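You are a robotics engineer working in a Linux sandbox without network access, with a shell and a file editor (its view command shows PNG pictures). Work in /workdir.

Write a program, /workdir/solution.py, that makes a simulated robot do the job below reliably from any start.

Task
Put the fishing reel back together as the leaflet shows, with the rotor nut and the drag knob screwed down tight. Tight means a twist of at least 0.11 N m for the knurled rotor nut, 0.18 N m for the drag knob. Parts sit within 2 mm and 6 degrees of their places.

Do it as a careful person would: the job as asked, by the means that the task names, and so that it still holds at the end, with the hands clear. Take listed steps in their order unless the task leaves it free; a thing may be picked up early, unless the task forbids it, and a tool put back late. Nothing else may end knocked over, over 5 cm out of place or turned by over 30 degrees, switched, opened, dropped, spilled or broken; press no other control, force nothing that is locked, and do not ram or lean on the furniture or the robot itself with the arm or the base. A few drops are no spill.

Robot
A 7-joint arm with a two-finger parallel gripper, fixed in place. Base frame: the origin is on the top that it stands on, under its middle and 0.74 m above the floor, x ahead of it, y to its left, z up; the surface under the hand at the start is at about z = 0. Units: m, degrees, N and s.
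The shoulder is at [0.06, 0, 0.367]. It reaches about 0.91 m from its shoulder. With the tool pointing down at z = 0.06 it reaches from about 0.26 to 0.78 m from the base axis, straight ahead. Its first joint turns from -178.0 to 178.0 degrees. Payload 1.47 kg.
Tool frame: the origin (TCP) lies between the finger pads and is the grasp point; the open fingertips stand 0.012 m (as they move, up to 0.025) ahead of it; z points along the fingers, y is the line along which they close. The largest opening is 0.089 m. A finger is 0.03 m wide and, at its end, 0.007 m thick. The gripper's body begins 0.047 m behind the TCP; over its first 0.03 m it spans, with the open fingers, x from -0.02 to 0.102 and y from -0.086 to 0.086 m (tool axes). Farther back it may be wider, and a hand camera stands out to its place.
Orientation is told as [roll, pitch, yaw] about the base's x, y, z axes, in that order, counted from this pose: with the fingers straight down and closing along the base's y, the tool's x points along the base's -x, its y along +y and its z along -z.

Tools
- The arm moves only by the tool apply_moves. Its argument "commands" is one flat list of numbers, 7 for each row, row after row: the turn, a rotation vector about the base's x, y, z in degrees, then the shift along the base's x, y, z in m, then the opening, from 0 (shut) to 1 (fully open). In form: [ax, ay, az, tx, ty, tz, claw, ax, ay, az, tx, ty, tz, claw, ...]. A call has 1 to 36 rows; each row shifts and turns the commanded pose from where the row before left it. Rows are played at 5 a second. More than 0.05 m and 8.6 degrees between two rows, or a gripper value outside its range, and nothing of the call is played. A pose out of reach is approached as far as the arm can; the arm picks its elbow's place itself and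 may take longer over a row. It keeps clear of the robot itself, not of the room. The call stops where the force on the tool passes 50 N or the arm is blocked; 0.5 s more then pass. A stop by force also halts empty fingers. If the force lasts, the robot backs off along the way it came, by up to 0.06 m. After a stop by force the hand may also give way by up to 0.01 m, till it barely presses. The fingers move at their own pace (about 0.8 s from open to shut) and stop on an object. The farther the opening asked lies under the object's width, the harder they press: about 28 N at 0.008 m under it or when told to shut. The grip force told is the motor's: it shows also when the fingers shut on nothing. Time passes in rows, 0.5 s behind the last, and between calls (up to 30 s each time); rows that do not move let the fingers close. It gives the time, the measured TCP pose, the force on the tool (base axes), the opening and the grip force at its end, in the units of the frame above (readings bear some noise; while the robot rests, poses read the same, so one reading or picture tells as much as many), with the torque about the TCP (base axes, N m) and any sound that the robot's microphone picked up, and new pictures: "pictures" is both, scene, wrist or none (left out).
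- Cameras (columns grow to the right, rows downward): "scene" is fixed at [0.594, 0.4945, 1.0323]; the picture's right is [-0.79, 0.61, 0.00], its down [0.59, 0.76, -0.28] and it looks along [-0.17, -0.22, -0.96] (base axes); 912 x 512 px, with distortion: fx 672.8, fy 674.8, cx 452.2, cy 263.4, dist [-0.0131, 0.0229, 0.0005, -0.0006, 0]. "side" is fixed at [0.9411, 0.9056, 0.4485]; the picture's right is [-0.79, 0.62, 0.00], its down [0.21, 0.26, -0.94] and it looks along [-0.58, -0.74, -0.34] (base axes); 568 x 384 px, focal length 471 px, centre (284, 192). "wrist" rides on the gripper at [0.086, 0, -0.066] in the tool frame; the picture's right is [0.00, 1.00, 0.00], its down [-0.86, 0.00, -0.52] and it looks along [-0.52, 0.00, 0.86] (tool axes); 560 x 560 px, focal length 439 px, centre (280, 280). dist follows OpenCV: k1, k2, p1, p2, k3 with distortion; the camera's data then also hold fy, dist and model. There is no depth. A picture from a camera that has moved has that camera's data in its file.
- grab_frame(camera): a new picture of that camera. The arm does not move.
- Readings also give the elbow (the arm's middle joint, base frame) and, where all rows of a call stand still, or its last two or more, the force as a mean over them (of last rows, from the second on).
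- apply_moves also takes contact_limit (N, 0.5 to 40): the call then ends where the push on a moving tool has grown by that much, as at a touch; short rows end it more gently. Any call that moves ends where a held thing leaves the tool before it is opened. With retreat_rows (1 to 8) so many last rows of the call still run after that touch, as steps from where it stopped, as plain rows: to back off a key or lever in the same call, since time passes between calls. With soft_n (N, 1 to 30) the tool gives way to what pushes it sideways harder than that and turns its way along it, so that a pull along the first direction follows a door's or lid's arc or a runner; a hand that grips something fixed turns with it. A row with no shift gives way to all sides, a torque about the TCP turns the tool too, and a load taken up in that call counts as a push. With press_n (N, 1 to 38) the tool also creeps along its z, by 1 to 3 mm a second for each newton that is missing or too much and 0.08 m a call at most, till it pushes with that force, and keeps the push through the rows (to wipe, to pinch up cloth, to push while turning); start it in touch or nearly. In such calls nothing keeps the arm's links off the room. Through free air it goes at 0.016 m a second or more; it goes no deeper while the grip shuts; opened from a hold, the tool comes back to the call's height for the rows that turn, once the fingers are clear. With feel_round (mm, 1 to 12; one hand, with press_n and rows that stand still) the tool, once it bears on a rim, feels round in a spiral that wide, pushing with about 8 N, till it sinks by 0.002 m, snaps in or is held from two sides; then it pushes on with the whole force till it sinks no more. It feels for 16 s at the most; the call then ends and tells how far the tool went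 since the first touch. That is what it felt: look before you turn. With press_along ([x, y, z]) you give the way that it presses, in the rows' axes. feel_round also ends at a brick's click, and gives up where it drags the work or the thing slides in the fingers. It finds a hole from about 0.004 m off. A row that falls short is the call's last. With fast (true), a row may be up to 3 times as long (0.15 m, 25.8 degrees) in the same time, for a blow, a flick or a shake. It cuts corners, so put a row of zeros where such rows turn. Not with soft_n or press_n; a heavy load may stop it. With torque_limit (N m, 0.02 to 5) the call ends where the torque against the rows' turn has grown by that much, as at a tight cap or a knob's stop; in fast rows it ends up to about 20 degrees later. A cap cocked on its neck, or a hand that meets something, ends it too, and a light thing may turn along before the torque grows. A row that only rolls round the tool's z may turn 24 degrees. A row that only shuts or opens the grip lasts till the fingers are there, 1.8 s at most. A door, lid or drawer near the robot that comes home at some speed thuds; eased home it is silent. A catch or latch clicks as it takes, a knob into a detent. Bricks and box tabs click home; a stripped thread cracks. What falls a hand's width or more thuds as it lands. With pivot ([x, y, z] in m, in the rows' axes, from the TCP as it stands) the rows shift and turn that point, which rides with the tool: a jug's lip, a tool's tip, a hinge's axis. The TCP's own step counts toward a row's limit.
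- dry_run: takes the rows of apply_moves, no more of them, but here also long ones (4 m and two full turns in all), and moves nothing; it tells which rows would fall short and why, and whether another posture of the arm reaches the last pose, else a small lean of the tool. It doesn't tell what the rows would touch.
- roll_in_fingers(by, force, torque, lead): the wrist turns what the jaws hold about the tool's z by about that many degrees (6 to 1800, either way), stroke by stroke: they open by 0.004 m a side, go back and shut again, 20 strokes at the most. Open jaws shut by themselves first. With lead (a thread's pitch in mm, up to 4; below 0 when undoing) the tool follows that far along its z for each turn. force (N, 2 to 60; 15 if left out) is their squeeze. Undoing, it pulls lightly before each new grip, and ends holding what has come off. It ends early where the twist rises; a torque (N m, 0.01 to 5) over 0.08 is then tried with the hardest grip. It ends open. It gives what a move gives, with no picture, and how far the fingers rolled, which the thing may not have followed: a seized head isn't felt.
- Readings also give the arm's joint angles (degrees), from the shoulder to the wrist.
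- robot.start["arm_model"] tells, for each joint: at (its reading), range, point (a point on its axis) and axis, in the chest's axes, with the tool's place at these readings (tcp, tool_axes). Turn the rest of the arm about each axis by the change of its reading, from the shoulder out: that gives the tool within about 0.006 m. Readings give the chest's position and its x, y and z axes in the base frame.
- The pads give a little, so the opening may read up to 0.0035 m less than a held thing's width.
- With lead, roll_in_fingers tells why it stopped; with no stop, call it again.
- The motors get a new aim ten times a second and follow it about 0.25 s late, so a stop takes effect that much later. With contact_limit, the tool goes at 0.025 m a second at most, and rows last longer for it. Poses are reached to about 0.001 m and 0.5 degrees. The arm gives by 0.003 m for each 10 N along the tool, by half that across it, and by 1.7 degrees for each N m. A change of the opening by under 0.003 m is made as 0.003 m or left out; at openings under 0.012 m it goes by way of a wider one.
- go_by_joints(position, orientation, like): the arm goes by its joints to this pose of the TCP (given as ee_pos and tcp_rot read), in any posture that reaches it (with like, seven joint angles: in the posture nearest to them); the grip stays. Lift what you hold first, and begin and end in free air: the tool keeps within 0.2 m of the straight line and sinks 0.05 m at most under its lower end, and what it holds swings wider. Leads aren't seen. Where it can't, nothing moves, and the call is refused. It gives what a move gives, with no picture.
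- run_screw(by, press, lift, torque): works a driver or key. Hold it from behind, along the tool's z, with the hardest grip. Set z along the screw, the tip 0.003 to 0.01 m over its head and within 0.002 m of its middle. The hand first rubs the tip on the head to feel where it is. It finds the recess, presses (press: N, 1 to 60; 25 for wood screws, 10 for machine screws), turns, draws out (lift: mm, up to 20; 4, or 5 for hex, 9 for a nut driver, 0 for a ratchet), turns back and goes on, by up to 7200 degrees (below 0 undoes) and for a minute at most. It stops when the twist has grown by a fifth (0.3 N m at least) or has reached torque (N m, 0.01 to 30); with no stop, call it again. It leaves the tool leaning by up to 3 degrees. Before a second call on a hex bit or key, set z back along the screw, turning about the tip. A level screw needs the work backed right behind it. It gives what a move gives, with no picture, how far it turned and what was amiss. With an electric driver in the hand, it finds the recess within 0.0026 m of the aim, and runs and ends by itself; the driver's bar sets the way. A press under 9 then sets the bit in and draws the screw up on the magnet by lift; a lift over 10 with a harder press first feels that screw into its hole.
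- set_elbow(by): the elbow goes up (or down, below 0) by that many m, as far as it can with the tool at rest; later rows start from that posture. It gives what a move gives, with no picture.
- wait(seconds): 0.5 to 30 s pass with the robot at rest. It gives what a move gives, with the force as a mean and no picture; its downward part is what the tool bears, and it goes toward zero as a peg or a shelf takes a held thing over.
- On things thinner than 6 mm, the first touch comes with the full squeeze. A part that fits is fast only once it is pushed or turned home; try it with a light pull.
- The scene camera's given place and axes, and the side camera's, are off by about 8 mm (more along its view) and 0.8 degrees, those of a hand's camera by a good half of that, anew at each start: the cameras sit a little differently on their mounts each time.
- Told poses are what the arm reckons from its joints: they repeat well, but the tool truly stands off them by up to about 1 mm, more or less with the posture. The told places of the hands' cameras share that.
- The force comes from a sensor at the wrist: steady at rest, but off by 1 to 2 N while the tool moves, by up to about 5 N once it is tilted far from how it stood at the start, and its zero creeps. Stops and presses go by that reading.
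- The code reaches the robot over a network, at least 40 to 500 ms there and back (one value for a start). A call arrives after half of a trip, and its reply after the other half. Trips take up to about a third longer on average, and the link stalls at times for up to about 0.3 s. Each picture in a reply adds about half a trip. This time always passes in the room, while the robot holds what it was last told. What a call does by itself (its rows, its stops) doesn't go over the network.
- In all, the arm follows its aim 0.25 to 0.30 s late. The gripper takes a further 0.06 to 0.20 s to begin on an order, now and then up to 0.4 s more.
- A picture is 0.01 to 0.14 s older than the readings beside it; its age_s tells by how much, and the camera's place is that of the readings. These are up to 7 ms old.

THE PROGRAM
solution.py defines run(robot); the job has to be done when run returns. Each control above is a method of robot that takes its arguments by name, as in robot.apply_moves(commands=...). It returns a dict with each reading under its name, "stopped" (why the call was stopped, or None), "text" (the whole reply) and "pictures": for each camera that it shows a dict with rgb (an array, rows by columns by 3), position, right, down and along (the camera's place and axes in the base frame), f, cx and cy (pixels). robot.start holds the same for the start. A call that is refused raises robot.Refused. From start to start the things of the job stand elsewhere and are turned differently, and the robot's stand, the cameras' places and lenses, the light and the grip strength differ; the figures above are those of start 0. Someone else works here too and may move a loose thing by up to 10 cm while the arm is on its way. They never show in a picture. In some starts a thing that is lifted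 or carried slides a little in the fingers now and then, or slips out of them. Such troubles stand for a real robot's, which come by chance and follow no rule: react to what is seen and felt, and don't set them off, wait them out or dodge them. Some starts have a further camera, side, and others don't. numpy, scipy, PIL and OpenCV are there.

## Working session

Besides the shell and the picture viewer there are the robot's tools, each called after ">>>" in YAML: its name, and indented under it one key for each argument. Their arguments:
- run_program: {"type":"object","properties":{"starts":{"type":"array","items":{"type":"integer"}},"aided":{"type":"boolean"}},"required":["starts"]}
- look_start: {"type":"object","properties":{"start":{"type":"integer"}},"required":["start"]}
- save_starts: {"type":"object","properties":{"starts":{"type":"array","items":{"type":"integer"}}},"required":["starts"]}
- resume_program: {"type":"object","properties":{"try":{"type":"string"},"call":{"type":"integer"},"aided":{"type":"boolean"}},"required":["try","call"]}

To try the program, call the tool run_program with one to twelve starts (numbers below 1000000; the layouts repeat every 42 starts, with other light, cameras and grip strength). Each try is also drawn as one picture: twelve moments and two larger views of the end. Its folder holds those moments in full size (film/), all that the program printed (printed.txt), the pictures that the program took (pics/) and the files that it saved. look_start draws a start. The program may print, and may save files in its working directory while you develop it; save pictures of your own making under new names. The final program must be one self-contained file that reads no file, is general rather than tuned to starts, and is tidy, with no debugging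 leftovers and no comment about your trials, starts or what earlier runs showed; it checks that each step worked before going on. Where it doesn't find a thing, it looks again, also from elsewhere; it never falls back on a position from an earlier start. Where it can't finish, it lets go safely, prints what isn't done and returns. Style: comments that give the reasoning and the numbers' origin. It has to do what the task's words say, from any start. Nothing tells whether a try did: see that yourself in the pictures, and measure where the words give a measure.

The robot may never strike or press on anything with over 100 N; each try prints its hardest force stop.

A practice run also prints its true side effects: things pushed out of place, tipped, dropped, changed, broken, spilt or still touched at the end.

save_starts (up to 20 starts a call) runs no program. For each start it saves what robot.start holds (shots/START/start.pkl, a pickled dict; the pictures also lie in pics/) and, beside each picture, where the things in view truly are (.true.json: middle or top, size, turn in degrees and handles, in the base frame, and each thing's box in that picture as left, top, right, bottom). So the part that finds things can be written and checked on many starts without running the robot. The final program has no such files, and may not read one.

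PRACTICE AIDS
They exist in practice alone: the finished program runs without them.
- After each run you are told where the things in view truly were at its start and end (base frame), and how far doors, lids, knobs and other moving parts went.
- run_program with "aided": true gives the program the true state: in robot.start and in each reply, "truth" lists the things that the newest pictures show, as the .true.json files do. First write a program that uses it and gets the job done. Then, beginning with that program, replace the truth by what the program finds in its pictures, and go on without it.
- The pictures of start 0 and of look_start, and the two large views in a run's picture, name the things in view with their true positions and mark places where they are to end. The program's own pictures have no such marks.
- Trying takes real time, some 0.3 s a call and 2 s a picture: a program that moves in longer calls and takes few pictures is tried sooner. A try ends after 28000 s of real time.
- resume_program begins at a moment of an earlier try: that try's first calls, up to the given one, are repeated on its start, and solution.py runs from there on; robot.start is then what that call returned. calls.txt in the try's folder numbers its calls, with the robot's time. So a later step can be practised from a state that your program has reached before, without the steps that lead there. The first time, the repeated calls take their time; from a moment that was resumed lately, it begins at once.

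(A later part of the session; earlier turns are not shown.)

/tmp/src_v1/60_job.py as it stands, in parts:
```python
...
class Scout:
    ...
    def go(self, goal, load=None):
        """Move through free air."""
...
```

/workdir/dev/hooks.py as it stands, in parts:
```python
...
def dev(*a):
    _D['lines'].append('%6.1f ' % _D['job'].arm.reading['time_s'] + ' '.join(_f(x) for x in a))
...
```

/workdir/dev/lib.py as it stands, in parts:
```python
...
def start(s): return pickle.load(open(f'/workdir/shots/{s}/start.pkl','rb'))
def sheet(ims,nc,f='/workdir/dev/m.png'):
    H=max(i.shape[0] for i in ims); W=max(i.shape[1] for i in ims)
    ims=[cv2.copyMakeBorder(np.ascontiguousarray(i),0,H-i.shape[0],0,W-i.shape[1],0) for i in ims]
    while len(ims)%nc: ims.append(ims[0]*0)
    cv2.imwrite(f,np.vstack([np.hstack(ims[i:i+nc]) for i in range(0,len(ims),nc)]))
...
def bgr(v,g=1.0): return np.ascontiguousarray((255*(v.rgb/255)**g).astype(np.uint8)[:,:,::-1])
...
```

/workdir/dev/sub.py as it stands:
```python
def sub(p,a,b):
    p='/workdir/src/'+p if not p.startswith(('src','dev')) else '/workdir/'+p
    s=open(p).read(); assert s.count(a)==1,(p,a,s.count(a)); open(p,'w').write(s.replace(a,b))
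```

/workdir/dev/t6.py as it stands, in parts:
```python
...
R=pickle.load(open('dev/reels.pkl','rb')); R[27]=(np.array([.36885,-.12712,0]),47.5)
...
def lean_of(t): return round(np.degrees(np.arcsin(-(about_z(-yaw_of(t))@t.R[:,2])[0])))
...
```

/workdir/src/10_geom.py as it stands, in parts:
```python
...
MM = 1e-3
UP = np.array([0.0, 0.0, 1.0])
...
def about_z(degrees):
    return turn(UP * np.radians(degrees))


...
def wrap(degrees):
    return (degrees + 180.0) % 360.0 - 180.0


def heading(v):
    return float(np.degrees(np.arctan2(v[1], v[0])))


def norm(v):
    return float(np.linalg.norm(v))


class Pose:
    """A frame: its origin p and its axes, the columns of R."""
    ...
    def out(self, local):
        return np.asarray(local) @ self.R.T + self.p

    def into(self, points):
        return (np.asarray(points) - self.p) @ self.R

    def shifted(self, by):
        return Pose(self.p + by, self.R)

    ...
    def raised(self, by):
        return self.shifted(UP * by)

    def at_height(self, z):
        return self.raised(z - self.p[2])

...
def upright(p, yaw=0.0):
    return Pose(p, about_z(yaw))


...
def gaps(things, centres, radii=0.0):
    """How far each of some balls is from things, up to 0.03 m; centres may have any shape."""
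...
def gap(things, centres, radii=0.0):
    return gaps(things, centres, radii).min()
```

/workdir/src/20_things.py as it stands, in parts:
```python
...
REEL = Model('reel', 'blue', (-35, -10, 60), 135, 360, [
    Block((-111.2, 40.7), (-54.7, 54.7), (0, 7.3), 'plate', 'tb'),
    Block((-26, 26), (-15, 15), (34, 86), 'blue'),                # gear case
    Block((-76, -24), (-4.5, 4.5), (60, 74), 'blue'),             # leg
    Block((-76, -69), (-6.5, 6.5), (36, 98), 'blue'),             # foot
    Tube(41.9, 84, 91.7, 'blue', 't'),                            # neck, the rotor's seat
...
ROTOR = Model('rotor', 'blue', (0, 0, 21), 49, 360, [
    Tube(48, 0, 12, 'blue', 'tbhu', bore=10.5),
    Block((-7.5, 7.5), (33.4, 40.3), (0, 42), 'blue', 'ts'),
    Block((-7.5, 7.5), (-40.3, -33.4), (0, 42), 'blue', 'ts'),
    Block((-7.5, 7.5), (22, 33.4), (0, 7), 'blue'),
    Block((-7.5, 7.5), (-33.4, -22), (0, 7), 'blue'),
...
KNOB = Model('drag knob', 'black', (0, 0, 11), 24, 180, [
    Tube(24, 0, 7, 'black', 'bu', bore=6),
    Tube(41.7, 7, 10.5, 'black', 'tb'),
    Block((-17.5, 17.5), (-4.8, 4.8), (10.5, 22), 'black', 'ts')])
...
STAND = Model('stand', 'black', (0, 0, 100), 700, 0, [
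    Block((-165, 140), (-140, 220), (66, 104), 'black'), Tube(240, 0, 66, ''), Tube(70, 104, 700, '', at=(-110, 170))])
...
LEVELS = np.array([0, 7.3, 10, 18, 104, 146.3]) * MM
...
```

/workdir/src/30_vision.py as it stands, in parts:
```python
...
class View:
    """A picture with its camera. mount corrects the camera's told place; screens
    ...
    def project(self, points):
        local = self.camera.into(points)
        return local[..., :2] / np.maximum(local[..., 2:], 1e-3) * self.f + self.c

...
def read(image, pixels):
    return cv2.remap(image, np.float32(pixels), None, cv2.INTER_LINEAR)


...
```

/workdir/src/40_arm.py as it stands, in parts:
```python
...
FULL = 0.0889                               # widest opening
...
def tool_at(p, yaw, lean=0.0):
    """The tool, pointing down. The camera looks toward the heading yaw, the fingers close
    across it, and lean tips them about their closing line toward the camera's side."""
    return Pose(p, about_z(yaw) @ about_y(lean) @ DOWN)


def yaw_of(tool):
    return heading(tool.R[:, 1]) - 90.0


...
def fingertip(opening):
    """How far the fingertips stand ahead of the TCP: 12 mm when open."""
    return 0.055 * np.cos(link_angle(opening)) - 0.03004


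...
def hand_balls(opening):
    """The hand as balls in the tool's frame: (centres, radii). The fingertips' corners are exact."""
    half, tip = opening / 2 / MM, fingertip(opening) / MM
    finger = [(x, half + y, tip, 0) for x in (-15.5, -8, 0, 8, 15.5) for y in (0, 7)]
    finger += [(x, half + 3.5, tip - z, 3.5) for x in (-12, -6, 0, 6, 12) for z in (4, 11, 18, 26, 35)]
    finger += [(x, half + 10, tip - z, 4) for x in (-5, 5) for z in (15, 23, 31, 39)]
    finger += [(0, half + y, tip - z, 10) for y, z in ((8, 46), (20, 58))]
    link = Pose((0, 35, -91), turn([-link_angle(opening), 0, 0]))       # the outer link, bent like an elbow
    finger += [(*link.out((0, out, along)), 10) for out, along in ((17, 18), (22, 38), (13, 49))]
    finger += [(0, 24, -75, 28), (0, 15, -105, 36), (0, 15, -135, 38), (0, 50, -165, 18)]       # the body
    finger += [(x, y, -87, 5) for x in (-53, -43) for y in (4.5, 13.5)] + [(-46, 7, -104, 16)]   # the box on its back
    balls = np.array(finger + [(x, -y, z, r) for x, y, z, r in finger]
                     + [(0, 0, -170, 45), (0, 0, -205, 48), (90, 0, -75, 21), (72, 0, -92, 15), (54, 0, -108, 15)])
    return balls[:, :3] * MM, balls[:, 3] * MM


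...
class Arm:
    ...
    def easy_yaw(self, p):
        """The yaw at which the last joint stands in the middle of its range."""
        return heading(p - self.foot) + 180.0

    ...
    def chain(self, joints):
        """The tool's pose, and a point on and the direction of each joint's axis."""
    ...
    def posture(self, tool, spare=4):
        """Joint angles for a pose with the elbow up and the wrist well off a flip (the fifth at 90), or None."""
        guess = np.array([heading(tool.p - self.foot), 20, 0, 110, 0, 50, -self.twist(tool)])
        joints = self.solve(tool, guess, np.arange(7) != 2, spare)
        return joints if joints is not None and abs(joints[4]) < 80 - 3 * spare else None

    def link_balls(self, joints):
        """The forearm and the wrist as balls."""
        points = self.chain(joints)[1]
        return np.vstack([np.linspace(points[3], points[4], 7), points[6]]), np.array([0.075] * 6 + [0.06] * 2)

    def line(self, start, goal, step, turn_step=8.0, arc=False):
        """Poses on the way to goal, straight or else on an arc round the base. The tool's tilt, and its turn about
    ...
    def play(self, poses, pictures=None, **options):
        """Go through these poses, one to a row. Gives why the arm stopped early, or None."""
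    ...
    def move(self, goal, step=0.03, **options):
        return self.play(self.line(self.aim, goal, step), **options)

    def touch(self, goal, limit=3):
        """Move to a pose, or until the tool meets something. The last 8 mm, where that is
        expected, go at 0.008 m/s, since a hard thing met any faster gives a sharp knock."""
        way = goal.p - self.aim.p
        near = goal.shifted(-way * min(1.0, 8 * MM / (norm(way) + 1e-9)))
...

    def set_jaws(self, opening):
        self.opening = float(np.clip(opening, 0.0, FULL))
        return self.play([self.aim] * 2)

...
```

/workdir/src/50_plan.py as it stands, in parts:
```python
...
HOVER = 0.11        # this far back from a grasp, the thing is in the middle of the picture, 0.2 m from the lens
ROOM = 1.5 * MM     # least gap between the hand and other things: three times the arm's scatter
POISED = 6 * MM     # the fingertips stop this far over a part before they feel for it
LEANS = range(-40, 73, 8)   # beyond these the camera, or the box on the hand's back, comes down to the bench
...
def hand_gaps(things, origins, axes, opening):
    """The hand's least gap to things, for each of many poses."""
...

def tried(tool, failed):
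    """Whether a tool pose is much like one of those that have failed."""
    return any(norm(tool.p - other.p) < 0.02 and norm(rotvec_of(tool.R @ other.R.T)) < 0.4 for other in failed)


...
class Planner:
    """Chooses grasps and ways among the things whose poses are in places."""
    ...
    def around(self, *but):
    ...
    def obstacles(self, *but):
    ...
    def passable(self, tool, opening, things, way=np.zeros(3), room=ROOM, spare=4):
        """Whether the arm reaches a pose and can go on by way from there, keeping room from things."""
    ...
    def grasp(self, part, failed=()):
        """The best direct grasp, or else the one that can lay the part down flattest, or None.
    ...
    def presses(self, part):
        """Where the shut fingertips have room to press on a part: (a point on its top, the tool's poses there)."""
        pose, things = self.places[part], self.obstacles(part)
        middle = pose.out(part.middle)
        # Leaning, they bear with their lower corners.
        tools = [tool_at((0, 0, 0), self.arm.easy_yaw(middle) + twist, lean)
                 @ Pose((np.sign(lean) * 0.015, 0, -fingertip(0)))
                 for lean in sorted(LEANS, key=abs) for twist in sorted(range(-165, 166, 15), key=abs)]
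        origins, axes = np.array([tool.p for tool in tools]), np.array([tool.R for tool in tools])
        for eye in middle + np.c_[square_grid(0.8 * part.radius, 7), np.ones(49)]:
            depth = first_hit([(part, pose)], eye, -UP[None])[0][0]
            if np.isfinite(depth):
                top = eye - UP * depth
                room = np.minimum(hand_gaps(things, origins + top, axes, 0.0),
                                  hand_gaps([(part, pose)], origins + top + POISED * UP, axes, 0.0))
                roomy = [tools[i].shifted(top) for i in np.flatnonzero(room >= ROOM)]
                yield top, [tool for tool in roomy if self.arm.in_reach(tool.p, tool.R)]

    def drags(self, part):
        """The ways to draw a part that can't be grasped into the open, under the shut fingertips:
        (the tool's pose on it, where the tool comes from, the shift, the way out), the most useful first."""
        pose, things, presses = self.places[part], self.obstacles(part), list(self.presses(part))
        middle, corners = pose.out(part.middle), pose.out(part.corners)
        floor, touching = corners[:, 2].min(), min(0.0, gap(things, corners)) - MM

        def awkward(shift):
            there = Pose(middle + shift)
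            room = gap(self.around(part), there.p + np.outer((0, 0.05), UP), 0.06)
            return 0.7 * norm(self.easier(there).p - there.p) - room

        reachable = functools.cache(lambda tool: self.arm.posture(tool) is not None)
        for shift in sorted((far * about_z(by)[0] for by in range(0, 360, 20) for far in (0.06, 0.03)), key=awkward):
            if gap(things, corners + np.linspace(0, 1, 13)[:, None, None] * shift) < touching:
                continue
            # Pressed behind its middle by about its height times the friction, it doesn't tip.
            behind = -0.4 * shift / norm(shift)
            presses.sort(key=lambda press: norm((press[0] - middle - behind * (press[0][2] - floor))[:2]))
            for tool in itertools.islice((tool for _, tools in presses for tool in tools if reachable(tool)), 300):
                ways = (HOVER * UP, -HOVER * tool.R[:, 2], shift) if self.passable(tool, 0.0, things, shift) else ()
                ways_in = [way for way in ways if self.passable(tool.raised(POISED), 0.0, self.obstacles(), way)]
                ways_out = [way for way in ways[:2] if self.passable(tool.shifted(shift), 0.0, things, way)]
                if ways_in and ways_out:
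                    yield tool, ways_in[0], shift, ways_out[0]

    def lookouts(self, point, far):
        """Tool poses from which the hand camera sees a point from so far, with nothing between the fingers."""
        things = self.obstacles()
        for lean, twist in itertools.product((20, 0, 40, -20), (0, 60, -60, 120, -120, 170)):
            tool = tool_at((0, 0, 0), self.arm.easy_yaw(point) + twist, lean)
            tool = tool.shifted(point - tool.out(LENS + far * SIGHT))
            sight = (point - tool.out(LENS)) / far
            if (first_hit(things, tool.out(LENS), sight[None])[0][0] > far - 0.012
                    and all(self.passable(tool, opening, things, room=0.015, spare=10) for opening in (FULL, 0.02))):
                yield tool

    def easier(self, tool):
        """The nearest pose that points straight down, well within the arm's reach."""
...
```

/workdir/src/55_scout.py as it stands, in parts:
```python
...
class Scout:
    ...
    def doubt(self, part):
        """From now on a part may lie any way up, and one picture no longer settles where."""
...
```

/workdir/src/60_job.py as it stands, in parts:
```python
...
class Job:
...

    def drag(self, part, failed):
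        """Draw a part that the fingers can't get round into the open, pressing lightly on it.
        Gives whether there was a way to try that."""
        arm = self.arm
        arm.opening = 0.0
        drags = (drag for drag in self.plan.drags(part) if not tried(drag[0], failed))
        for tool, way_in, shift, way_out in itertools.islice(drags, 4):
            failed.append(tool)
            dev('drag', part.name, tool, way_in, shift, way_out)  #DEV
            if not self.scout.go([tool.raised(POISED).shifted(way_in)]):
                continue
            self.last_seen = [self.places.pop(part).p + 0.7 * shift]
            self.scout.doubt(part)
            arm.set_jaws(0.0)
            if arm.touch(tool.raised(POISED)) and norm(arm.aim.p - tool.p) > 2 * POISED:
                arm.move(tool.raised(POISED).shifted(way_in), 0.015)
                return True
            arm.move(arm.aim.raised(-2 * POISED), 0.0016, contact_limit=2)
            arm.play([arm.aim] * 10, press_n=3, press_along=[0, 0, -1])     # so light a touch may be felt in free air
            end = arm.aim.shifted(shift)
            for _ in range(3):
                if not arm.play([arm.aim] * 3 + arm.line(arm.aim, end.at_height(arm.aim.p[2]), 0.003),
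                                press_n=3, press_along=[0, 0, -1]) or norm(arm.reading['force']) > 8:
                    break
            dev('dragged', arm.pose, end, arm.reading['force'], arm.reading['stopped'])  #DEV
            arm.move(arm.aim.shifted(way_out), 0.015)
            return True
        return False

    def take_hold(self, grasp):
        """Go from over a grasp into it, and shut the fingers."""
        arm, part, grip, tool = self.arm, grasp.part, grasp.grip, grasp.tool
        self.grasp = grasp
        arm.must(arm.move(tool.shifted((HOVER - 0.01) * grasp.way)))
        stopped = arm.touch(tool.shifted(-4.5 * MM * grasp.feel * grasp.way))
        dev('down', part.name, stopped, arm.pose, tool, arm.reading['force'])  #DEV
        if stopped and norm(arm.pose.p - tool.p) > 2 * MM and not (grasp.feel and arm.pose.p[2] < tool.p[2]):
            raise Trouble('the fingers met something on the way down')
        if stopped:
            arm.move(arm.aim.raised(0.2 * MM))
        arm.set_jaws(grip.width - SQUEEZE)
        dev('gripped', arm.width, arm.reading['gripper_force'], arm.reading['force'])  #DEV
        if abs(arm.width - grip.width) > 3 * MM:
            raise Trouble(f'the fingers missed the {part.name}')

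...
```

```bash
cd /workdir && cat > dev/t19.py <<'E'
exec(open('/workdir/dev/t18.py').read())
t=tool_at(np.array((301.5,227.4,72.1))*MM,-227.6,32)
for an in range(0,91,10):
    r=np.radians(an); b=np.array((38*np.cos(r),37*np.sin(r),37.5))*MM; s=np.array((28.5*np.cos(r),28.5*np.sin(r),54))*MM
    print(an,(t.into(P[ROTOR].out(b))*1000).round(),(t.into(P[ROTOR].out(s))*1000).round())
j=a.posture(t); print(j, gaps(pl.obstacles(),*a.link_balls(j)), hand_gaps([(STAND,Pose())],t.p,t.R,0.0), hand_gaps([(KNOB,upright((.3094,.2268,0),75))],t.p,t.R,0.0))
E
python3 dev/t19.py; python3 - <<'E'
import cv2,numpy as np,glob
fs=sorted(glob.glob('/workdir/shots/*/pics/000_side.png'))[:40:5]
import pickle,json
exec(open('/workdir/dev/lib.py').read())
ims=[]
for f in fs:
    s=int(f.split('/')[3]); st=start(s); v=View(st['pictures']['side']); tool=tool_at(st['ee_pos'],st['tcp_rot'][2])
    u=v.project(tool.out((0,0,-.07))); z=5; o=(u-40).round()
    im=cv2.warpAffine(bgr(v,.6),np.array([[z,0,-o[0]*z],[0,z,-o[1]*z]],float),(400,400),flags=cv2.INTER_CUBIC); ims.append(im)
sheet(ims,4)
E
```

```text
0 [ 14. -73. -59.] [ 31. -73. -68.]
10 [ 14. -67. -59.] [ 31. -68. -68.]
20 [ 16. -60. -58.] [ 32. -63. -67.]
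30 [ 18. -55. -56.] [ 34. -59. -66.]
40 [ 22. -49. -54.] [ 36. -55. -64.]
50 [ 26. -45. -52.] [ 39. -51. -62.]
60 [ 30. -41. -49.] [ 43. -49. -60.]
70 [ 35. -38. -46.] [ 47. -46. -58.]
80 [ 41. -37. -42.] [ 51. -45. -55.]
90 [ 46. -36. -39.] [ 55. -45. -53.]
[ 56.8072  18.7912   0.     145.7674 -55.4859  38.5193 155.5426] [0.03 0.03 0.03 0.03 0.03 0.03 0.03 0.03] 0.029999999999999995 0.021345571767952945
```

View /workdir/dev/m.png

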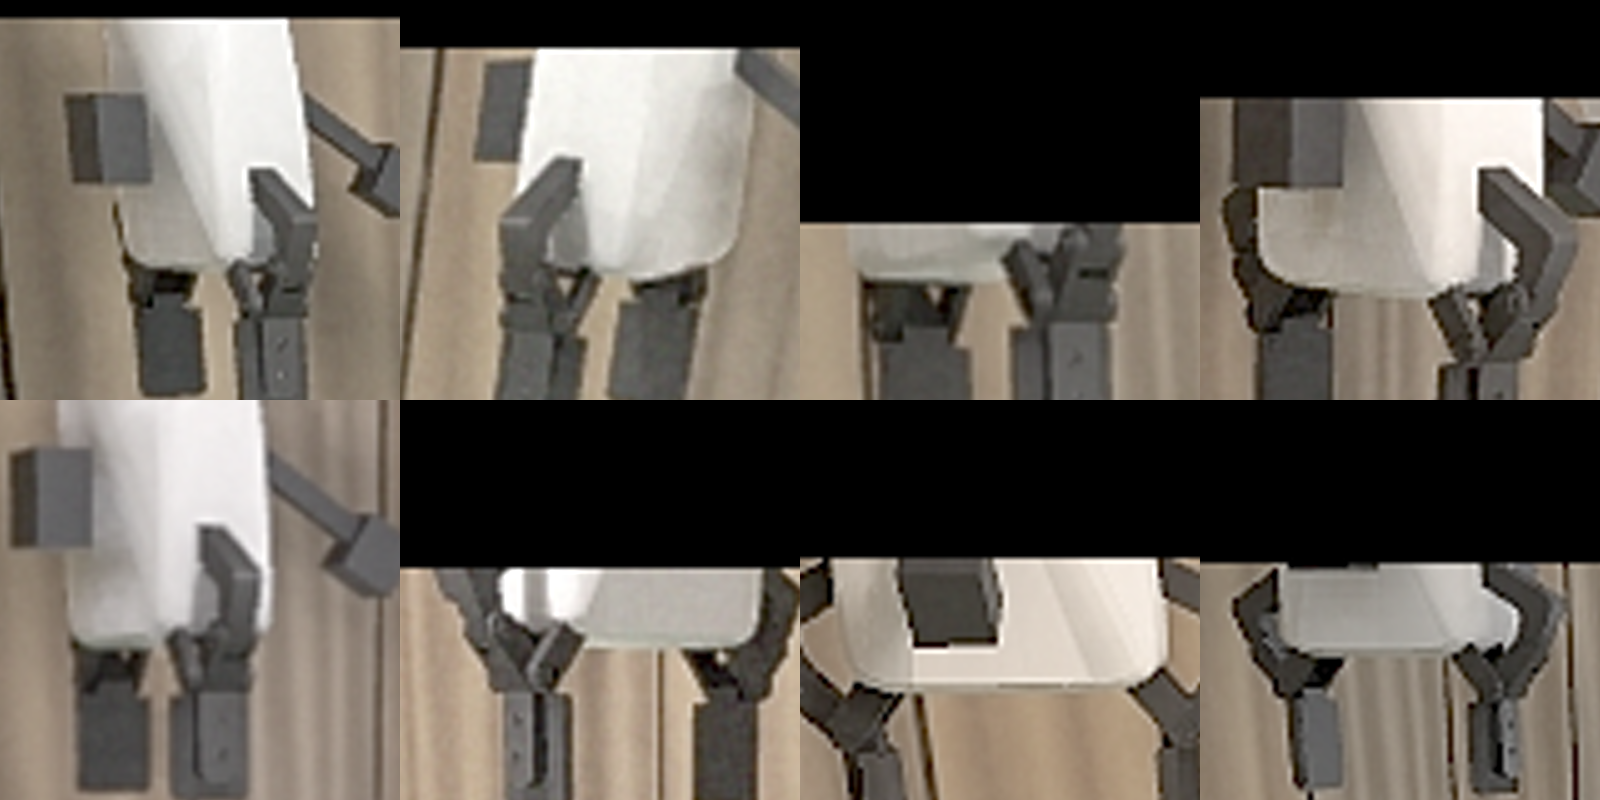

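```bash
cd /workdir && python3 - <<'E'
exec(open('dev/sub.py').read())
sub('40_arm.py','''    finger += [(x, y, -87, 5) for x in (-53, -43)''','''    finger += [(x, y, z, 10) for x in (-10, 10) for y, z in ((10, -57), (28, -57), (44, -58), (45, -76))]    # its end
    finger += [(x, y, -87, 5) for x in (-53, -43)''')
E
cat > dev/t20.py <<'E'
exec(open('/workdir/dev/lib.py').read())
from scipy.optimize import minimize
C=[]
for f in sorted(glob.glob('/workdir/shots/*/pics/000_side.png')):
    s=int(f.split('/')[3]); st=start(s); v=View(st['pictures']['side']); tool=tool_at(st['ee_pos'],st['tcp_rot'][2])
    e=tool.into(v.camera.p); u=v.project(tool.out((0,0,-.11)))
    if u[1]>0 and 40<u[0]<520: C.append((round(np.degrees(np.arctan2(abs(e[1]),abs(e[0])))),round(norm(e),2),s))
C.sort(); print(C)
ims=[]
for _,_,s in C[:4]+C[-2:]:
    st=start(s); v=View(st['pictures']['side']); tool=tool_at(st['ee_pos'],st['tcp_rot'][2])
    c,r=hand_balls(FULL); d=norm(tool.p-v.camera.p); z=5*d; u=v.project(tool.out((0,0,-.06))); o=(u-250/z).round()
    im=cv2.warpAffine(bgr(v,.6),np.array([[z,0,-o[0]*z],[0,z,-o[1]*z]],float),(500,500),flags=cv2.INTER_CUBIC)
    def mask(sel):
        m=np.zeros((500,500),np.uint8)
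        for p,rr in zip(tool.out(c[sel]),r[sel]):
            q=(v.project(p)-o)*z; cv2.circle(m,tuple(q.round().astype(int)),int(round(rr*st['pictures']['side']['f']/((p-v.camera.p)@v.camera.R[:,2])*z)),255,-1)
        return m
    fing=mask(c[:,2]>-.03).astype(np.float32)/255; k=fing-cv2.blur(fing,(31,31)); g=im.mean(2).astype(np.float32)
    sc=cv2.matchTemplate(cv2.copyMakeBorder(g,70,70,70,70,cv2.BORDER_REPLICATE),k,cv2.TM_CCORR); dy,dx=np.array(np.unravel_index(sc.argmin(),sc.shape))-70
    m=np.roll(mask(np.ones(len(c),bool)),(dy,dx),(0,1))
    cv2.drawContours(im,cv2.findContours(m,cv2.RETR_LIST,cv2.CHAIN_APPROX_NONE)[0],-1,(0,0,255),1); ims.append(im)
sheet(ims,3)
E
python3 dev/t20.py
```

```text
[(0, 1.08, 1003), (1, 0.72, 1082), (1, 0.89, 1019), (1, 1.44, 13), (2, 0.89, 1061), (5, 0.72, 32), (6, 1.06, 1075), (7, 1.19, 11), (9, 1.02, 1043), (10, 1.08, 1049), (12, 0.86, 1092), (13, 1.13, 1093), (16, 0.84, 1009), (16, 0.89, 1026), (16, 1.16, 50), (17, 1.22, 1), (17, 1.38, 1066), (18, 0.83, 1036), (19, 1.04, 1062), (21, 1.11, 1040), (22, 1.17, 43), (23, 0.85, 1068), (23, 0.96, 8), (23, 1.23, 1087), (25, 0.92, 45), (26, 1.09, 1013), (27, 0.88, 1055), (28, 0.99, 1033), (28, 1.0, 1078), (28, 1.46, 30), (29, 1.18, 38), (32, 1.33, 49), (34, 0.99, 28), (34, 0.99, 1024), (34, 1.05, 1081), (35, 1.25, 39), (36, 0.69, 1089), (36, 0.9, 14), (36, 1.25, 7), (38, 0.59, 41), (38, 1.01, 1001), (39, 1.12, 47), (40, 0.95, 1079), (40, 0.98, 1018), (42, 1.05, 3), (42, 1.49, 16), (43, 1.13, 1080), (44, 1.22, 1041), (45, 0.86, 4), (46, 0.91, 1059), (46, 1.07, 1067), (47, 0.93, 1004), (48, 0.84, 1073), (48, 1.0, 1060), (49, 0.79, 1011), (49, 1.28, 17), (51, 1.05, 1025), (51, 1.42, 59), (52, 1.24, 56), (53, 1.01, 1008), (53, 1.15, 46), (54, 0.6, 24), (54, 0.94, 1083), (56, 1.2, 1044), (56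, 1.22, 57), (57, 0.87, 1014), (57, 1.14, 1037), (57, 1.27, 1096), (60, 0.52, 1038), (60, 0.7, 18), (60, 0.91, 1090), (60, 0.93, 1054), (60, 0.99, 1053), (60, 1.31, 1064), (61, 1.02, 44), (64, 1.1, 0), (65, 1.1, 25), (66, 0.77, 1056), (66, 0.97, 1002), (66, 1.18, 1048), (67, 0.93, 21), (67, 1.06, 1017), (69, 0.93, 1029), (70, 0.95, 1015), (70, 1.31, 48), (70, 1.55, 1010), (71, 1.33, 1069), (77, 1.04, 36), (78, 1.47, 1098), (79, 0.9, 1030), (79, 1.08, 35), (79, 1.19, 1021), (80, 0.97, 1042), (81, 0.93, 1045), (82, 1.07, 6), (83, 0.91, 5), (83, 0.97, 1071), (83, 1.16, 55), (84, 0.85, 1072), (85, 0.6, 1097), (85, 1.35, 2), (85, 1.35, 12), (86, 1.08, 1094), (87, 0.88, 1063), (87, 1.58, 40), (88, 1.19, 1034), (88, 1.22, 1076), (89, 0.95, 1000), (90, 0.66, 22), (90, 1.2, 34)]
```

View /workdir/dev/m.png

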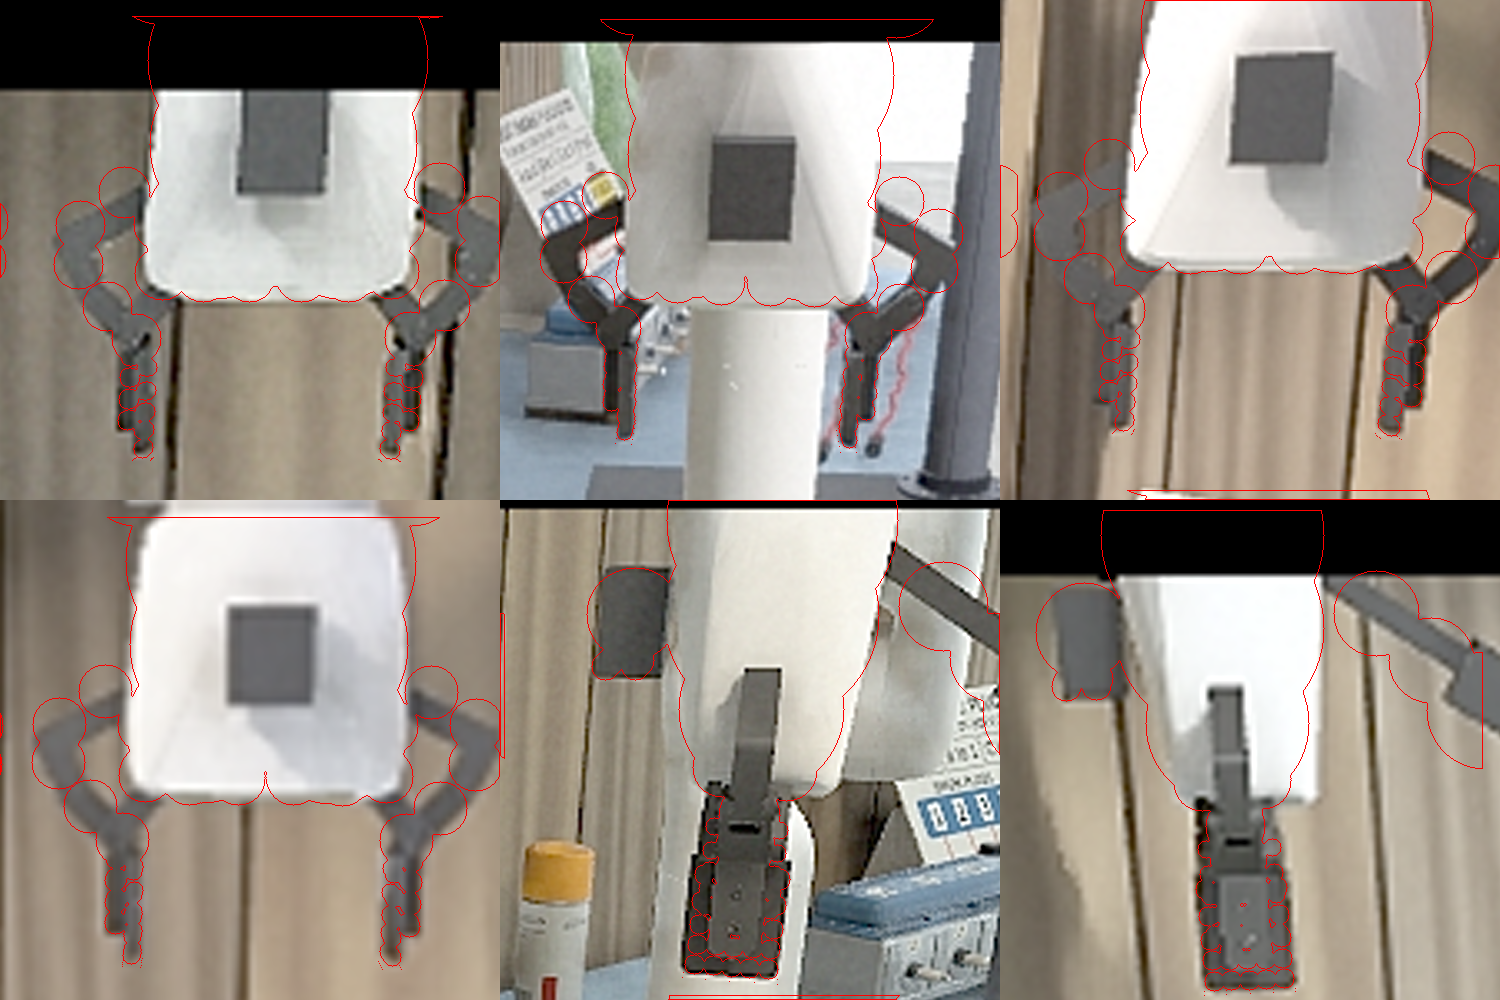

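```bash
cd /workdir && python3 - <<'E'
exec(open('dev/sub.py').read())
sub('40_arm.py','''    finger += [(x, y, z, 10) for x in (-10, 10) for y, z in ((10, -57), (28, -57), (44, -58), (45, -76))]    # its end
''','''    finger += [(x, y, -57, 10) for x in (-10, 8, 26) for y in (9, 27, 43)]                       # its square end
    finger += [(-10, 45, -76, 10)] + [(24, y, z, 12) for y in (11, 43) for z in (-76, -96)]
''')
sub('40_arm.py','((17, 18), (22, 38), (13, 49))','((13, 23), (22, 38), (13, 49))')
E
python3 dev/t18.py | tail -7; python3 dev/t20.py >/dev/null; python3 dev/t6b.py $(seq 0 20) > /tmp/new_a.txt 2>&1 & cd /workdir && python3 dev/t6b.py $(seq 21 41) > /tmp/new_b.txt 2>&1; wait; cat /tmp/old_[ab].txt | sed 's/ [0-9]*s$//' > /tmp/o; cat /tmp/new_[ab].txt | sed 's/ [0-9]*s$//' > /tmp/n; diff /tmp/o /tmp/n; grep -c . /tmp/n; grep -e '!!' -e NOROUTE -e LOST /tmp/n
```

```text
free paths
-47.8 -32 [30.  30.  30.  29.5 29.6 27.7 25.6 20.2 15.8 11.4  7.8  4.6  2.1  3.4  2.2  1.8]
-47.8 -32 [16.5 14.8 13.7 12.2 10.9  9.6  8.6  9.2 10.3 11.4 12.6 12.1  9.3  6.6  4.1  1.8]
-227.7 56 [25.2 22.7 19.2 17.4 17.2 17.4 16.7 14.6 14.8 16.7 14.4 12.2 12.3 14.8 19.  18.4]
-257.5 72 [30.  30.  30.  30.  30.  30.  30.  28.9 26.4 24.3 20.7 18.8 18.6 18.5 12.7  6.7]
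-227.7 32 [30.  30.  30.  30.  30.  30.  29.  27.6 24.5 20.3 16.8 12.8  8.9  5.4 -0.3 -5.6]
-257.6 56 [30.  30.  30.  30.  30.  30.  29.7 23.1 16.6 10.5  4.9  0.8 -1.   0.3 -3.6 -7.5]
42
16: steel w!!(r=0.81) REST:l24 asher(r=0.81 G0 l32 o-8 b2.0 g4.3 z+15 j5=40 end [-81.  23.])
```

View /workdir/dev/m.png

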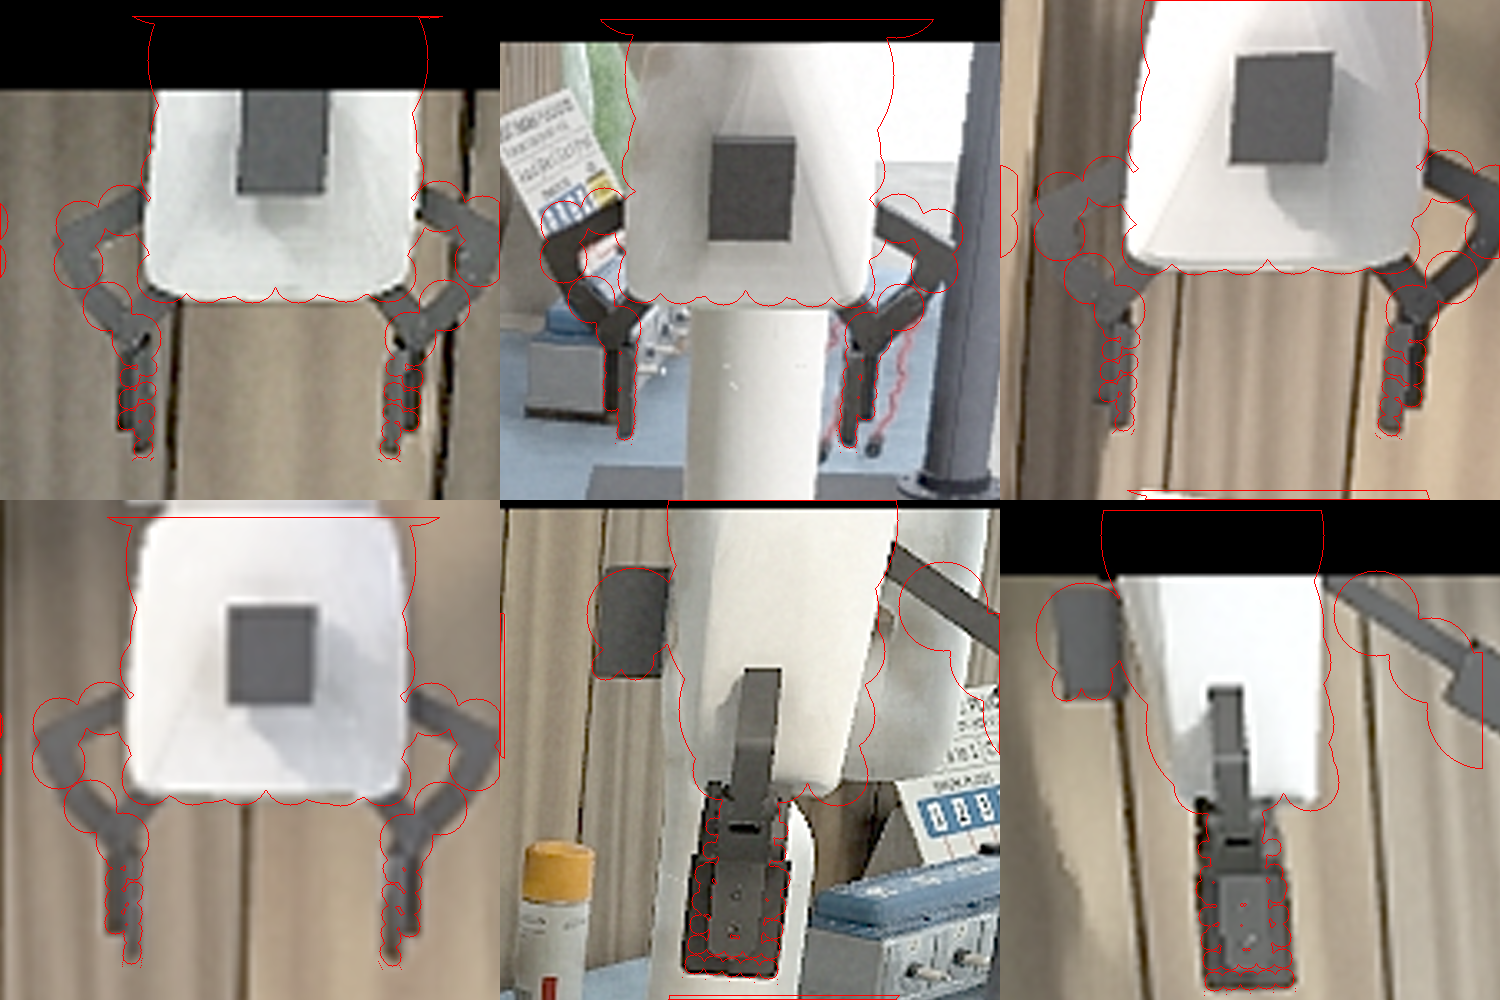

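```bash
cd /workdir && python3 - <<'E'
exec(open('dev/sub.py').read())
sub('50_plan.py','''def tried(tool, failed):''','''def tips_at(point, yaw, lean):
    """The shut hand with its fingertips at a point; leaning, it has their lower corners there."""
    return tool_at(point, yaw, lean) @ Pose((np.sign(lean) * 0.015, 0, -fingertip(0)))


def tried(tool, failed):''')
sub('50_plan.py','''        # Leaning, they bear with their lower corners.
        tools = [tool_at((0, 0, 0), self.arm.easy_yaw(middle) + twist, lean)
                 @ Pose((np.sign(lean) * 0.015, 0, -fingertip(0)))
''','''        tools = [tips_at((0, 0, 0), self.arm.easy_yaw(middle) + twist, lean)
''')
s=open('src/50_plan.py').read()
a=s.index('    def drags(self, part):'); b=s.index('    def lookouts(')
s=s[:a]+'''    def shoves(self, part, shift):
        """Poses of the shut fingers just behind a part, square to shift and low enough to push it that way."""
        pose, things = self.places[part], self.obstacles()
        middle, top = pose.out(part.middle), pose.out(part.corners)[:, 2].max()
        rolls = part is not ROTOR and abs(pose.tilt - 90) < 15
        heights = [z for z in LEVELS[:2] + 2.5 * MM if z < min(middle[2], top - 5 * MM) and not rolls]
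        backs = np.outer(np.arange(0.012, part.radius + 0.035, 0.004), -shift / norm(shift))
        for lean, side, z in itertools.product(sorted(LEANS, key=abs), (90, -90, 0, 180), heights):
            tool = tips_at((*middle[:2], z), heading(shift) + side, lean)
            yield from map(tool.shifted, backs[hand_gaps(things, tool.p + backs, tool.R, 0.0) >= ROOM][:1])

    def drags(self, part):
        """The ways to get a part that can't be grasped into the open with the shut fingers: (the tool's pose, whether
        it presses on the part, where the tool comes from, the shift, the way out), the most useful first. Pushing it
        from behind comes before drawing it along by its top, which fails if it clings to the bench."""
        pose, things, presses = self.places[part], self.obstacles(part), list(self.presses(part))
        middle, corners = pose.out(part.middle), pose.out(part.corners)
        floor, touching = corners[:, 2].min(), min(0.0, gap(things, corners)) - MM
        reachable = functools.cache(lambda tool: self.arm.posture(tool) is not None)

        def awkward(shift):
            there = Pose(middle + shift)
            room = gap(self.around(part), there.p + np.outer((0, 0.05), UP), 0.06)
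            return 0.7 * norm(self.easier(there).p - there.p) - room

        def on_top(shift):
            # Pressed behind its middle by about its height times the friction, it doesn't tip.
            behind = -0.4 * shift / norm(shift)
            presses.sort(key=lambda press: norm((press[0] - middle - behind * (press[0][2] - floor))[:2]))
            return itertools.islice((tool for _, tools in presses for tool in tools if reachable(tool)), 300)

        shifts = sorted((far * about_z(by)[0] for by in range(0, 360, 20) for far in (0.06, 0.03)), key=awkward)
        shifts = [s for s in shifts if gap(things, corners + np.linspace(0, 1, 13)[:, None, None] * s) >= touching]
        pushed = ((tool, False, shift) for shift in shifts if awkward(shift) < awkward(0.0) - 0.012
                  for tool in self.shoves(part, shift))
        drawn = ((tool, True, shift) for shift in shifts for tool in on_top(shift))
        for tool, press, shift in itertools.chain(pushed, drawn):
            ways = (HOVER * UP, -HOVER * tool.R[:, 2], shift) if self.passable(tool, 0.0, things, shift) else ()
            ways_in = [way for way in ways if self.passable(tool.raised(POISED), 0.0, self.obstacles(), way)]
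            ways_out = [way for way in ways[:2] if self.passable(tool.shifted(shift), 0.0, things, way)]
            if ways_in and ways_out:
                yield tool, press, ways_in[0], shift, ways_out[0]

'''+s[b:]
open('src/50_plan.py','w').write(s)
s=open('src/60_job.py').read()
a=s.index('    def drag(self, part, failed):'); b=s.index('    def take_hold(')
s=s[:a]+'''    def drag(self, part, failed):
        """Slide a part that the fingers can't get round into the open. Gives whether there was a way to try that."""
        arm = self.arm
        arm.opening = 0.0
        drags = (drag for drag in self.plan.drags(part) if not tried(drag[0], failed))
        for tool, press, way_in, shift, way_out in itertools.islice(drags, 4):
            failed.append(tool)
            dev('drag', part.name, tool, press, way_in, shift, way_out)  #DEV
            if not self.scout.go([tool.raised(POISED).shifted(way_in)]):
                continue
            self.last_seen = [self.places.pop(part).p + 0.7 * shift]
            self.scout.doubt(part)
            arm.set_jaws(0.0)
            if arm.touch(tool.raised(POISED)) and norm(arm.aim.p - tool.p) > 2 * POISED:
                arm.move(tool.raised(POISED).shifted(way_in), 0.015)
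                return True
            if press:
                self.draw_along(shift)
            elif not arm.touch(tool):
                arm.move(tool.shifted(shift), 0.003, contact_limit=5)
            dev('dragged', arm.pose, arm.reading['force'], arm.reading['stopped'])  #DEV
            arm.move(arm.aim.shifted(way_out), 0.015)
            return True
        return False

    def draw_along(self, shift):
        """Come down on what lies under the fingertips, and move by shift, pressing lightly on it."""
        arm, light = self.arm, dict(press_n=3, press_along=[0, 0, -1])
        arm.move(arm.aim.raised(-2 * POISED), 0.0016, contact_limit=2)
        arm.play([arm.aim] * 10, **light)       # so light a touch may be felt in free air
        end = arm.aim.shifted(shift)
        for _ in range(3):
            stopped = arm.play([arm.aim] * 3 + arm.line(arm.aim, end.at_height(arm.aim.p[2]), 0.003), **light)
            if not stopped or norm(arm.reading['force']) > 8:
                break

'''+s[b:]
open('src/60_job.py','w').write(s)
E
cat dev/t10.py; cat dev/t11.py; cat > dev/t21.py <<'E'
exec(open('/workdir/dev/t18.py').read())
P[KNOB]=upright((.3098,.2256,0),-105.4); t=time.time(); print(pl.grasp(KNOB), time.time()-t)
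for tool,press,wi,sh,wo in itertools.islice(pl.drags(KNOB),8): print(tool.p*1000,round(yaw_of(tool)),lean_of(tool),press,wi,sh,round(time.time()-t,1))
E
python3 dev/t21.py
```

```text
exec(open('/workdir/dev/cases.py').read())
for c in pickle.load(open('dev/cases.pkl','rb')):
    a,P,pl,m=unpack(c); print(c['name'],m.name,'in reel',(P[REEL].into(P[m].out(m.middle))*1000).round(),'tilt %.0f'%P[m].tilt)
    for k in range(3):
        t0=time.time(); d=next(pl.drags(m),None)
        if d is None: print('   none %.1fs'%(time.time()-t0)); break
        P[m]=P[m].shifted(d[2]); g=pl.grasp(m)
        print('   lean',lean_of(d[0]),'twist %.0f'%a.twist(d[0]),'way',d[1].round(2),'shift',(d[2]@P[REEL].R*1000).round(),'%.1fs'%(time.time()-t0),'->',g and descr(pl,g))
        if g: break
exec(open('/workdir/dev/cases.py').read())
rng=np.random.default_rng(int(sys.argv[1])); N={'grasp':0,'drag':0,'none':0}; T0=time.time()
while time.time()-T0<float(sys.argv[2]):
    s=rng.integers(42); a,P,pl=layout(s); k=rng.integers(7); m=list(SEATS)[k]
    for q in list(SEATS)[:k]: P[q]=P[REEL].raised(SEATS[q].home)
    def settle(p,R):
        for lev in (0,.0073):
            pose=Pose(p,R); pose=pose.raised(lev-pose.out(m.corners)[:,2].min())
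            if gap(pl.around(m),np.vstack([pose.out(m.corners),pose.out(m.middle)]))>-1e-4 and gap([(m,pose)],P[REEL].out(REEL.corners))>-1e-4: return pose
    while True:
        ly=[(0,0)]*len(LYING[m])+(LYING[m] if m not in (FIBRE,STEEL) else []); t,sd=ly[rng.integers(len(ly))]
        pose=settle(P[REEL].out((rng.uniform(-.15,.1),rng.uniform(-.11,.11),0)),about_z(rng.uniform(0,360))@about_y(t)@about_z(-sd))
        if pose: break
    P[m]=pose; o=f"{s} {m.name} {(P[REEL].into(pose.out(m.middle))*1000).round()} tilt {t}"; t0=time.time(); res='grasp'
    for k in range(4):
        if pl.grasp(m): break
        d=next(pl.drags(m),None); res='drag'
        if d is None or k==3: res='none'; break
        o+=f' drag(l{lean_of(d[0])} {(d[2]@P[REEL].R*1000).round()[:2]})'; P[m]=settle(P[m].p+d[2]*.8,P[m].R) or P[m].shifted(d[2])
    N[res]+=1
    if res=='none' or k>1: print(res,o,'%.0fs'%(time.time()-t0),flush=True)
print(N)
None 7.849928617477417
[307.0678 222.2279  50.1963] -48 -40 True [-0.0474  0.0525  0.0843] [-0.03   0.052  0.   ] 15.3
[304.4654 225.1118  49.3543] -228 48 True [-0.0548  0.0607  0.0736] [-0.03   0.052  0.   ] 15.4
[301.9669 227.8806  47.9798] -228 56 True [0.   0.   0.11] [-0.03   0.052  0.   ] 15.5
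[304.4805 229.6122  47.9798] -243 56 True [-0.0415  0.0812  0.0615] [-0.03   0.052  0.   ] 15.5
[299.6209 230.4805  46.0998] -228 64 True [0.   0.   0.11] [-0.03   0.052  0.   ] 15.6
[302.8873 232.7307  46.0998] -243 64 True [0.   0.   0.11] [-0.03   0.052  0.   ] 15.6
[301.4287 235.5859  43.7506] -243 72 True [0.   0.   0.11] [-0.03   0.052  0.   ] 15.6
[307.0678 215.8279  50.1963] -48 -40 True [-0.0474  0.0525  0.0843] [-0.03   0.052  0.   ] 15.8
```

```bash
cd /workdir && grep -c 'def shoves' src/50_plan.py && grep -c 'def draw_along' src/60_job.py
cat > dev/t21.py <<'E'
exec(open('/workdir/dev/t18.py').read())
part=KNOB; pose=P[KNOB]=upright((.3098,.2256,0),-105.4); things=pl.obstacles(part)
middle,corners=pose.out(part.middle),pose.out(part.corners); touching=min(0,gap(things,corners))-MM
print('in reel',P[REEL].into(middle)*1000)
def awkward(shift):
    there=Pose(middle+shift); room=gap(pl.around(part),there.p+np.outer((0,.05),UP),.06)
    return .7*norm(pl.easier(there).p-there.p)-room
print('now',awkward(0.)*1000)
for sh in sorted((far*about_z(by)[0] for by in range(0,360,20) for far in (.06,.03)),key=awkward):
    if gap(things,corners+np.linspace(0,1,13)[:,None,None]*sh)<touching: continue
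    S=list(pl.shoves(part,sh)); ok=[t for t in S if pl.passable(t,0.,things,sh)]
    print((sh@P[REEL].R*1000).round()[:2],'awk %.0f'%(awkward(sh)*1000),len(S),[(lean_of(t),round(wrap(yaw_of(t)-heading(sh)))) for t in ok][:6])
E
python3 dev/t21.py
```

```text
1
1
in reel [12.8373 68.1281 11.1078]
now 62.42175584080059
[ 58. -14.] awk 33 60 []
[ 50. -33.] awk 37 64 []
[60.  7.] awk 41 18 []
[-17.  57.] awk 45 6 []
[54. 27.] awk 45 14 []
[ 4. 60.] awk 45 2 []
[24. 55.] awk 46 3 []
[-36.  48.] awk 46 14 []
[41. 44.] awk 47 9 []
[-50.  33.] awk 49 30 []
[ 36. -48.] awk 51 73 []
[ 2. 30.] awk 54 2 [(64, -90)]
[-58.  14.] awk 54 39 []
[-9. 29.] awk 54 6 []
[12. 28.] awk 55 3 []
[-18.  24.] awk 55 14 []
[21. 22.] awk 56 9 []
[ 18. -24.] awk 56 73 []
[ 17. -57.] awk 56 82 []
[  9. -29.] awk 56 82 [(-16, 0), (-16, 0)]
[ -2. -30.] awk 56 82 [(-40, -90), (-40, -90), (40, 90), (40, 90), (40, -180), (40, -180)]
[-12. -28.] awk 56 80 [(56, 90), (64, 90), (64, 90), (72, 90)]
[-41. -44.] awk 56 76 []
[-54. -27.] awk 56 91 []
[-21. -22.] awk 57 76 []
[-25.  17.] awk 57 30 []
[27. 13.] awk 58 14 []
[-29.   7.] awk 59 39 [(56, 180), (64, 180), (72, 180)]
[-60.  -7.] awk 59 68 []
[ 25. -17.] awk 61 64 []
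[30.  3.] awk 61 18 [(-40, -90), (-40, -90)]
[-30.  -3.] awk 62 68 [(-16, 0), (40, -90), (48, -180), (48, -180)]
[-24. -55.] awk 62 80 []
[-27. -13.] awk 62 91 []
[29. -7.] awk 63 60 [(40, 90)]
[ -4. -60.] awk 67 82 []
```

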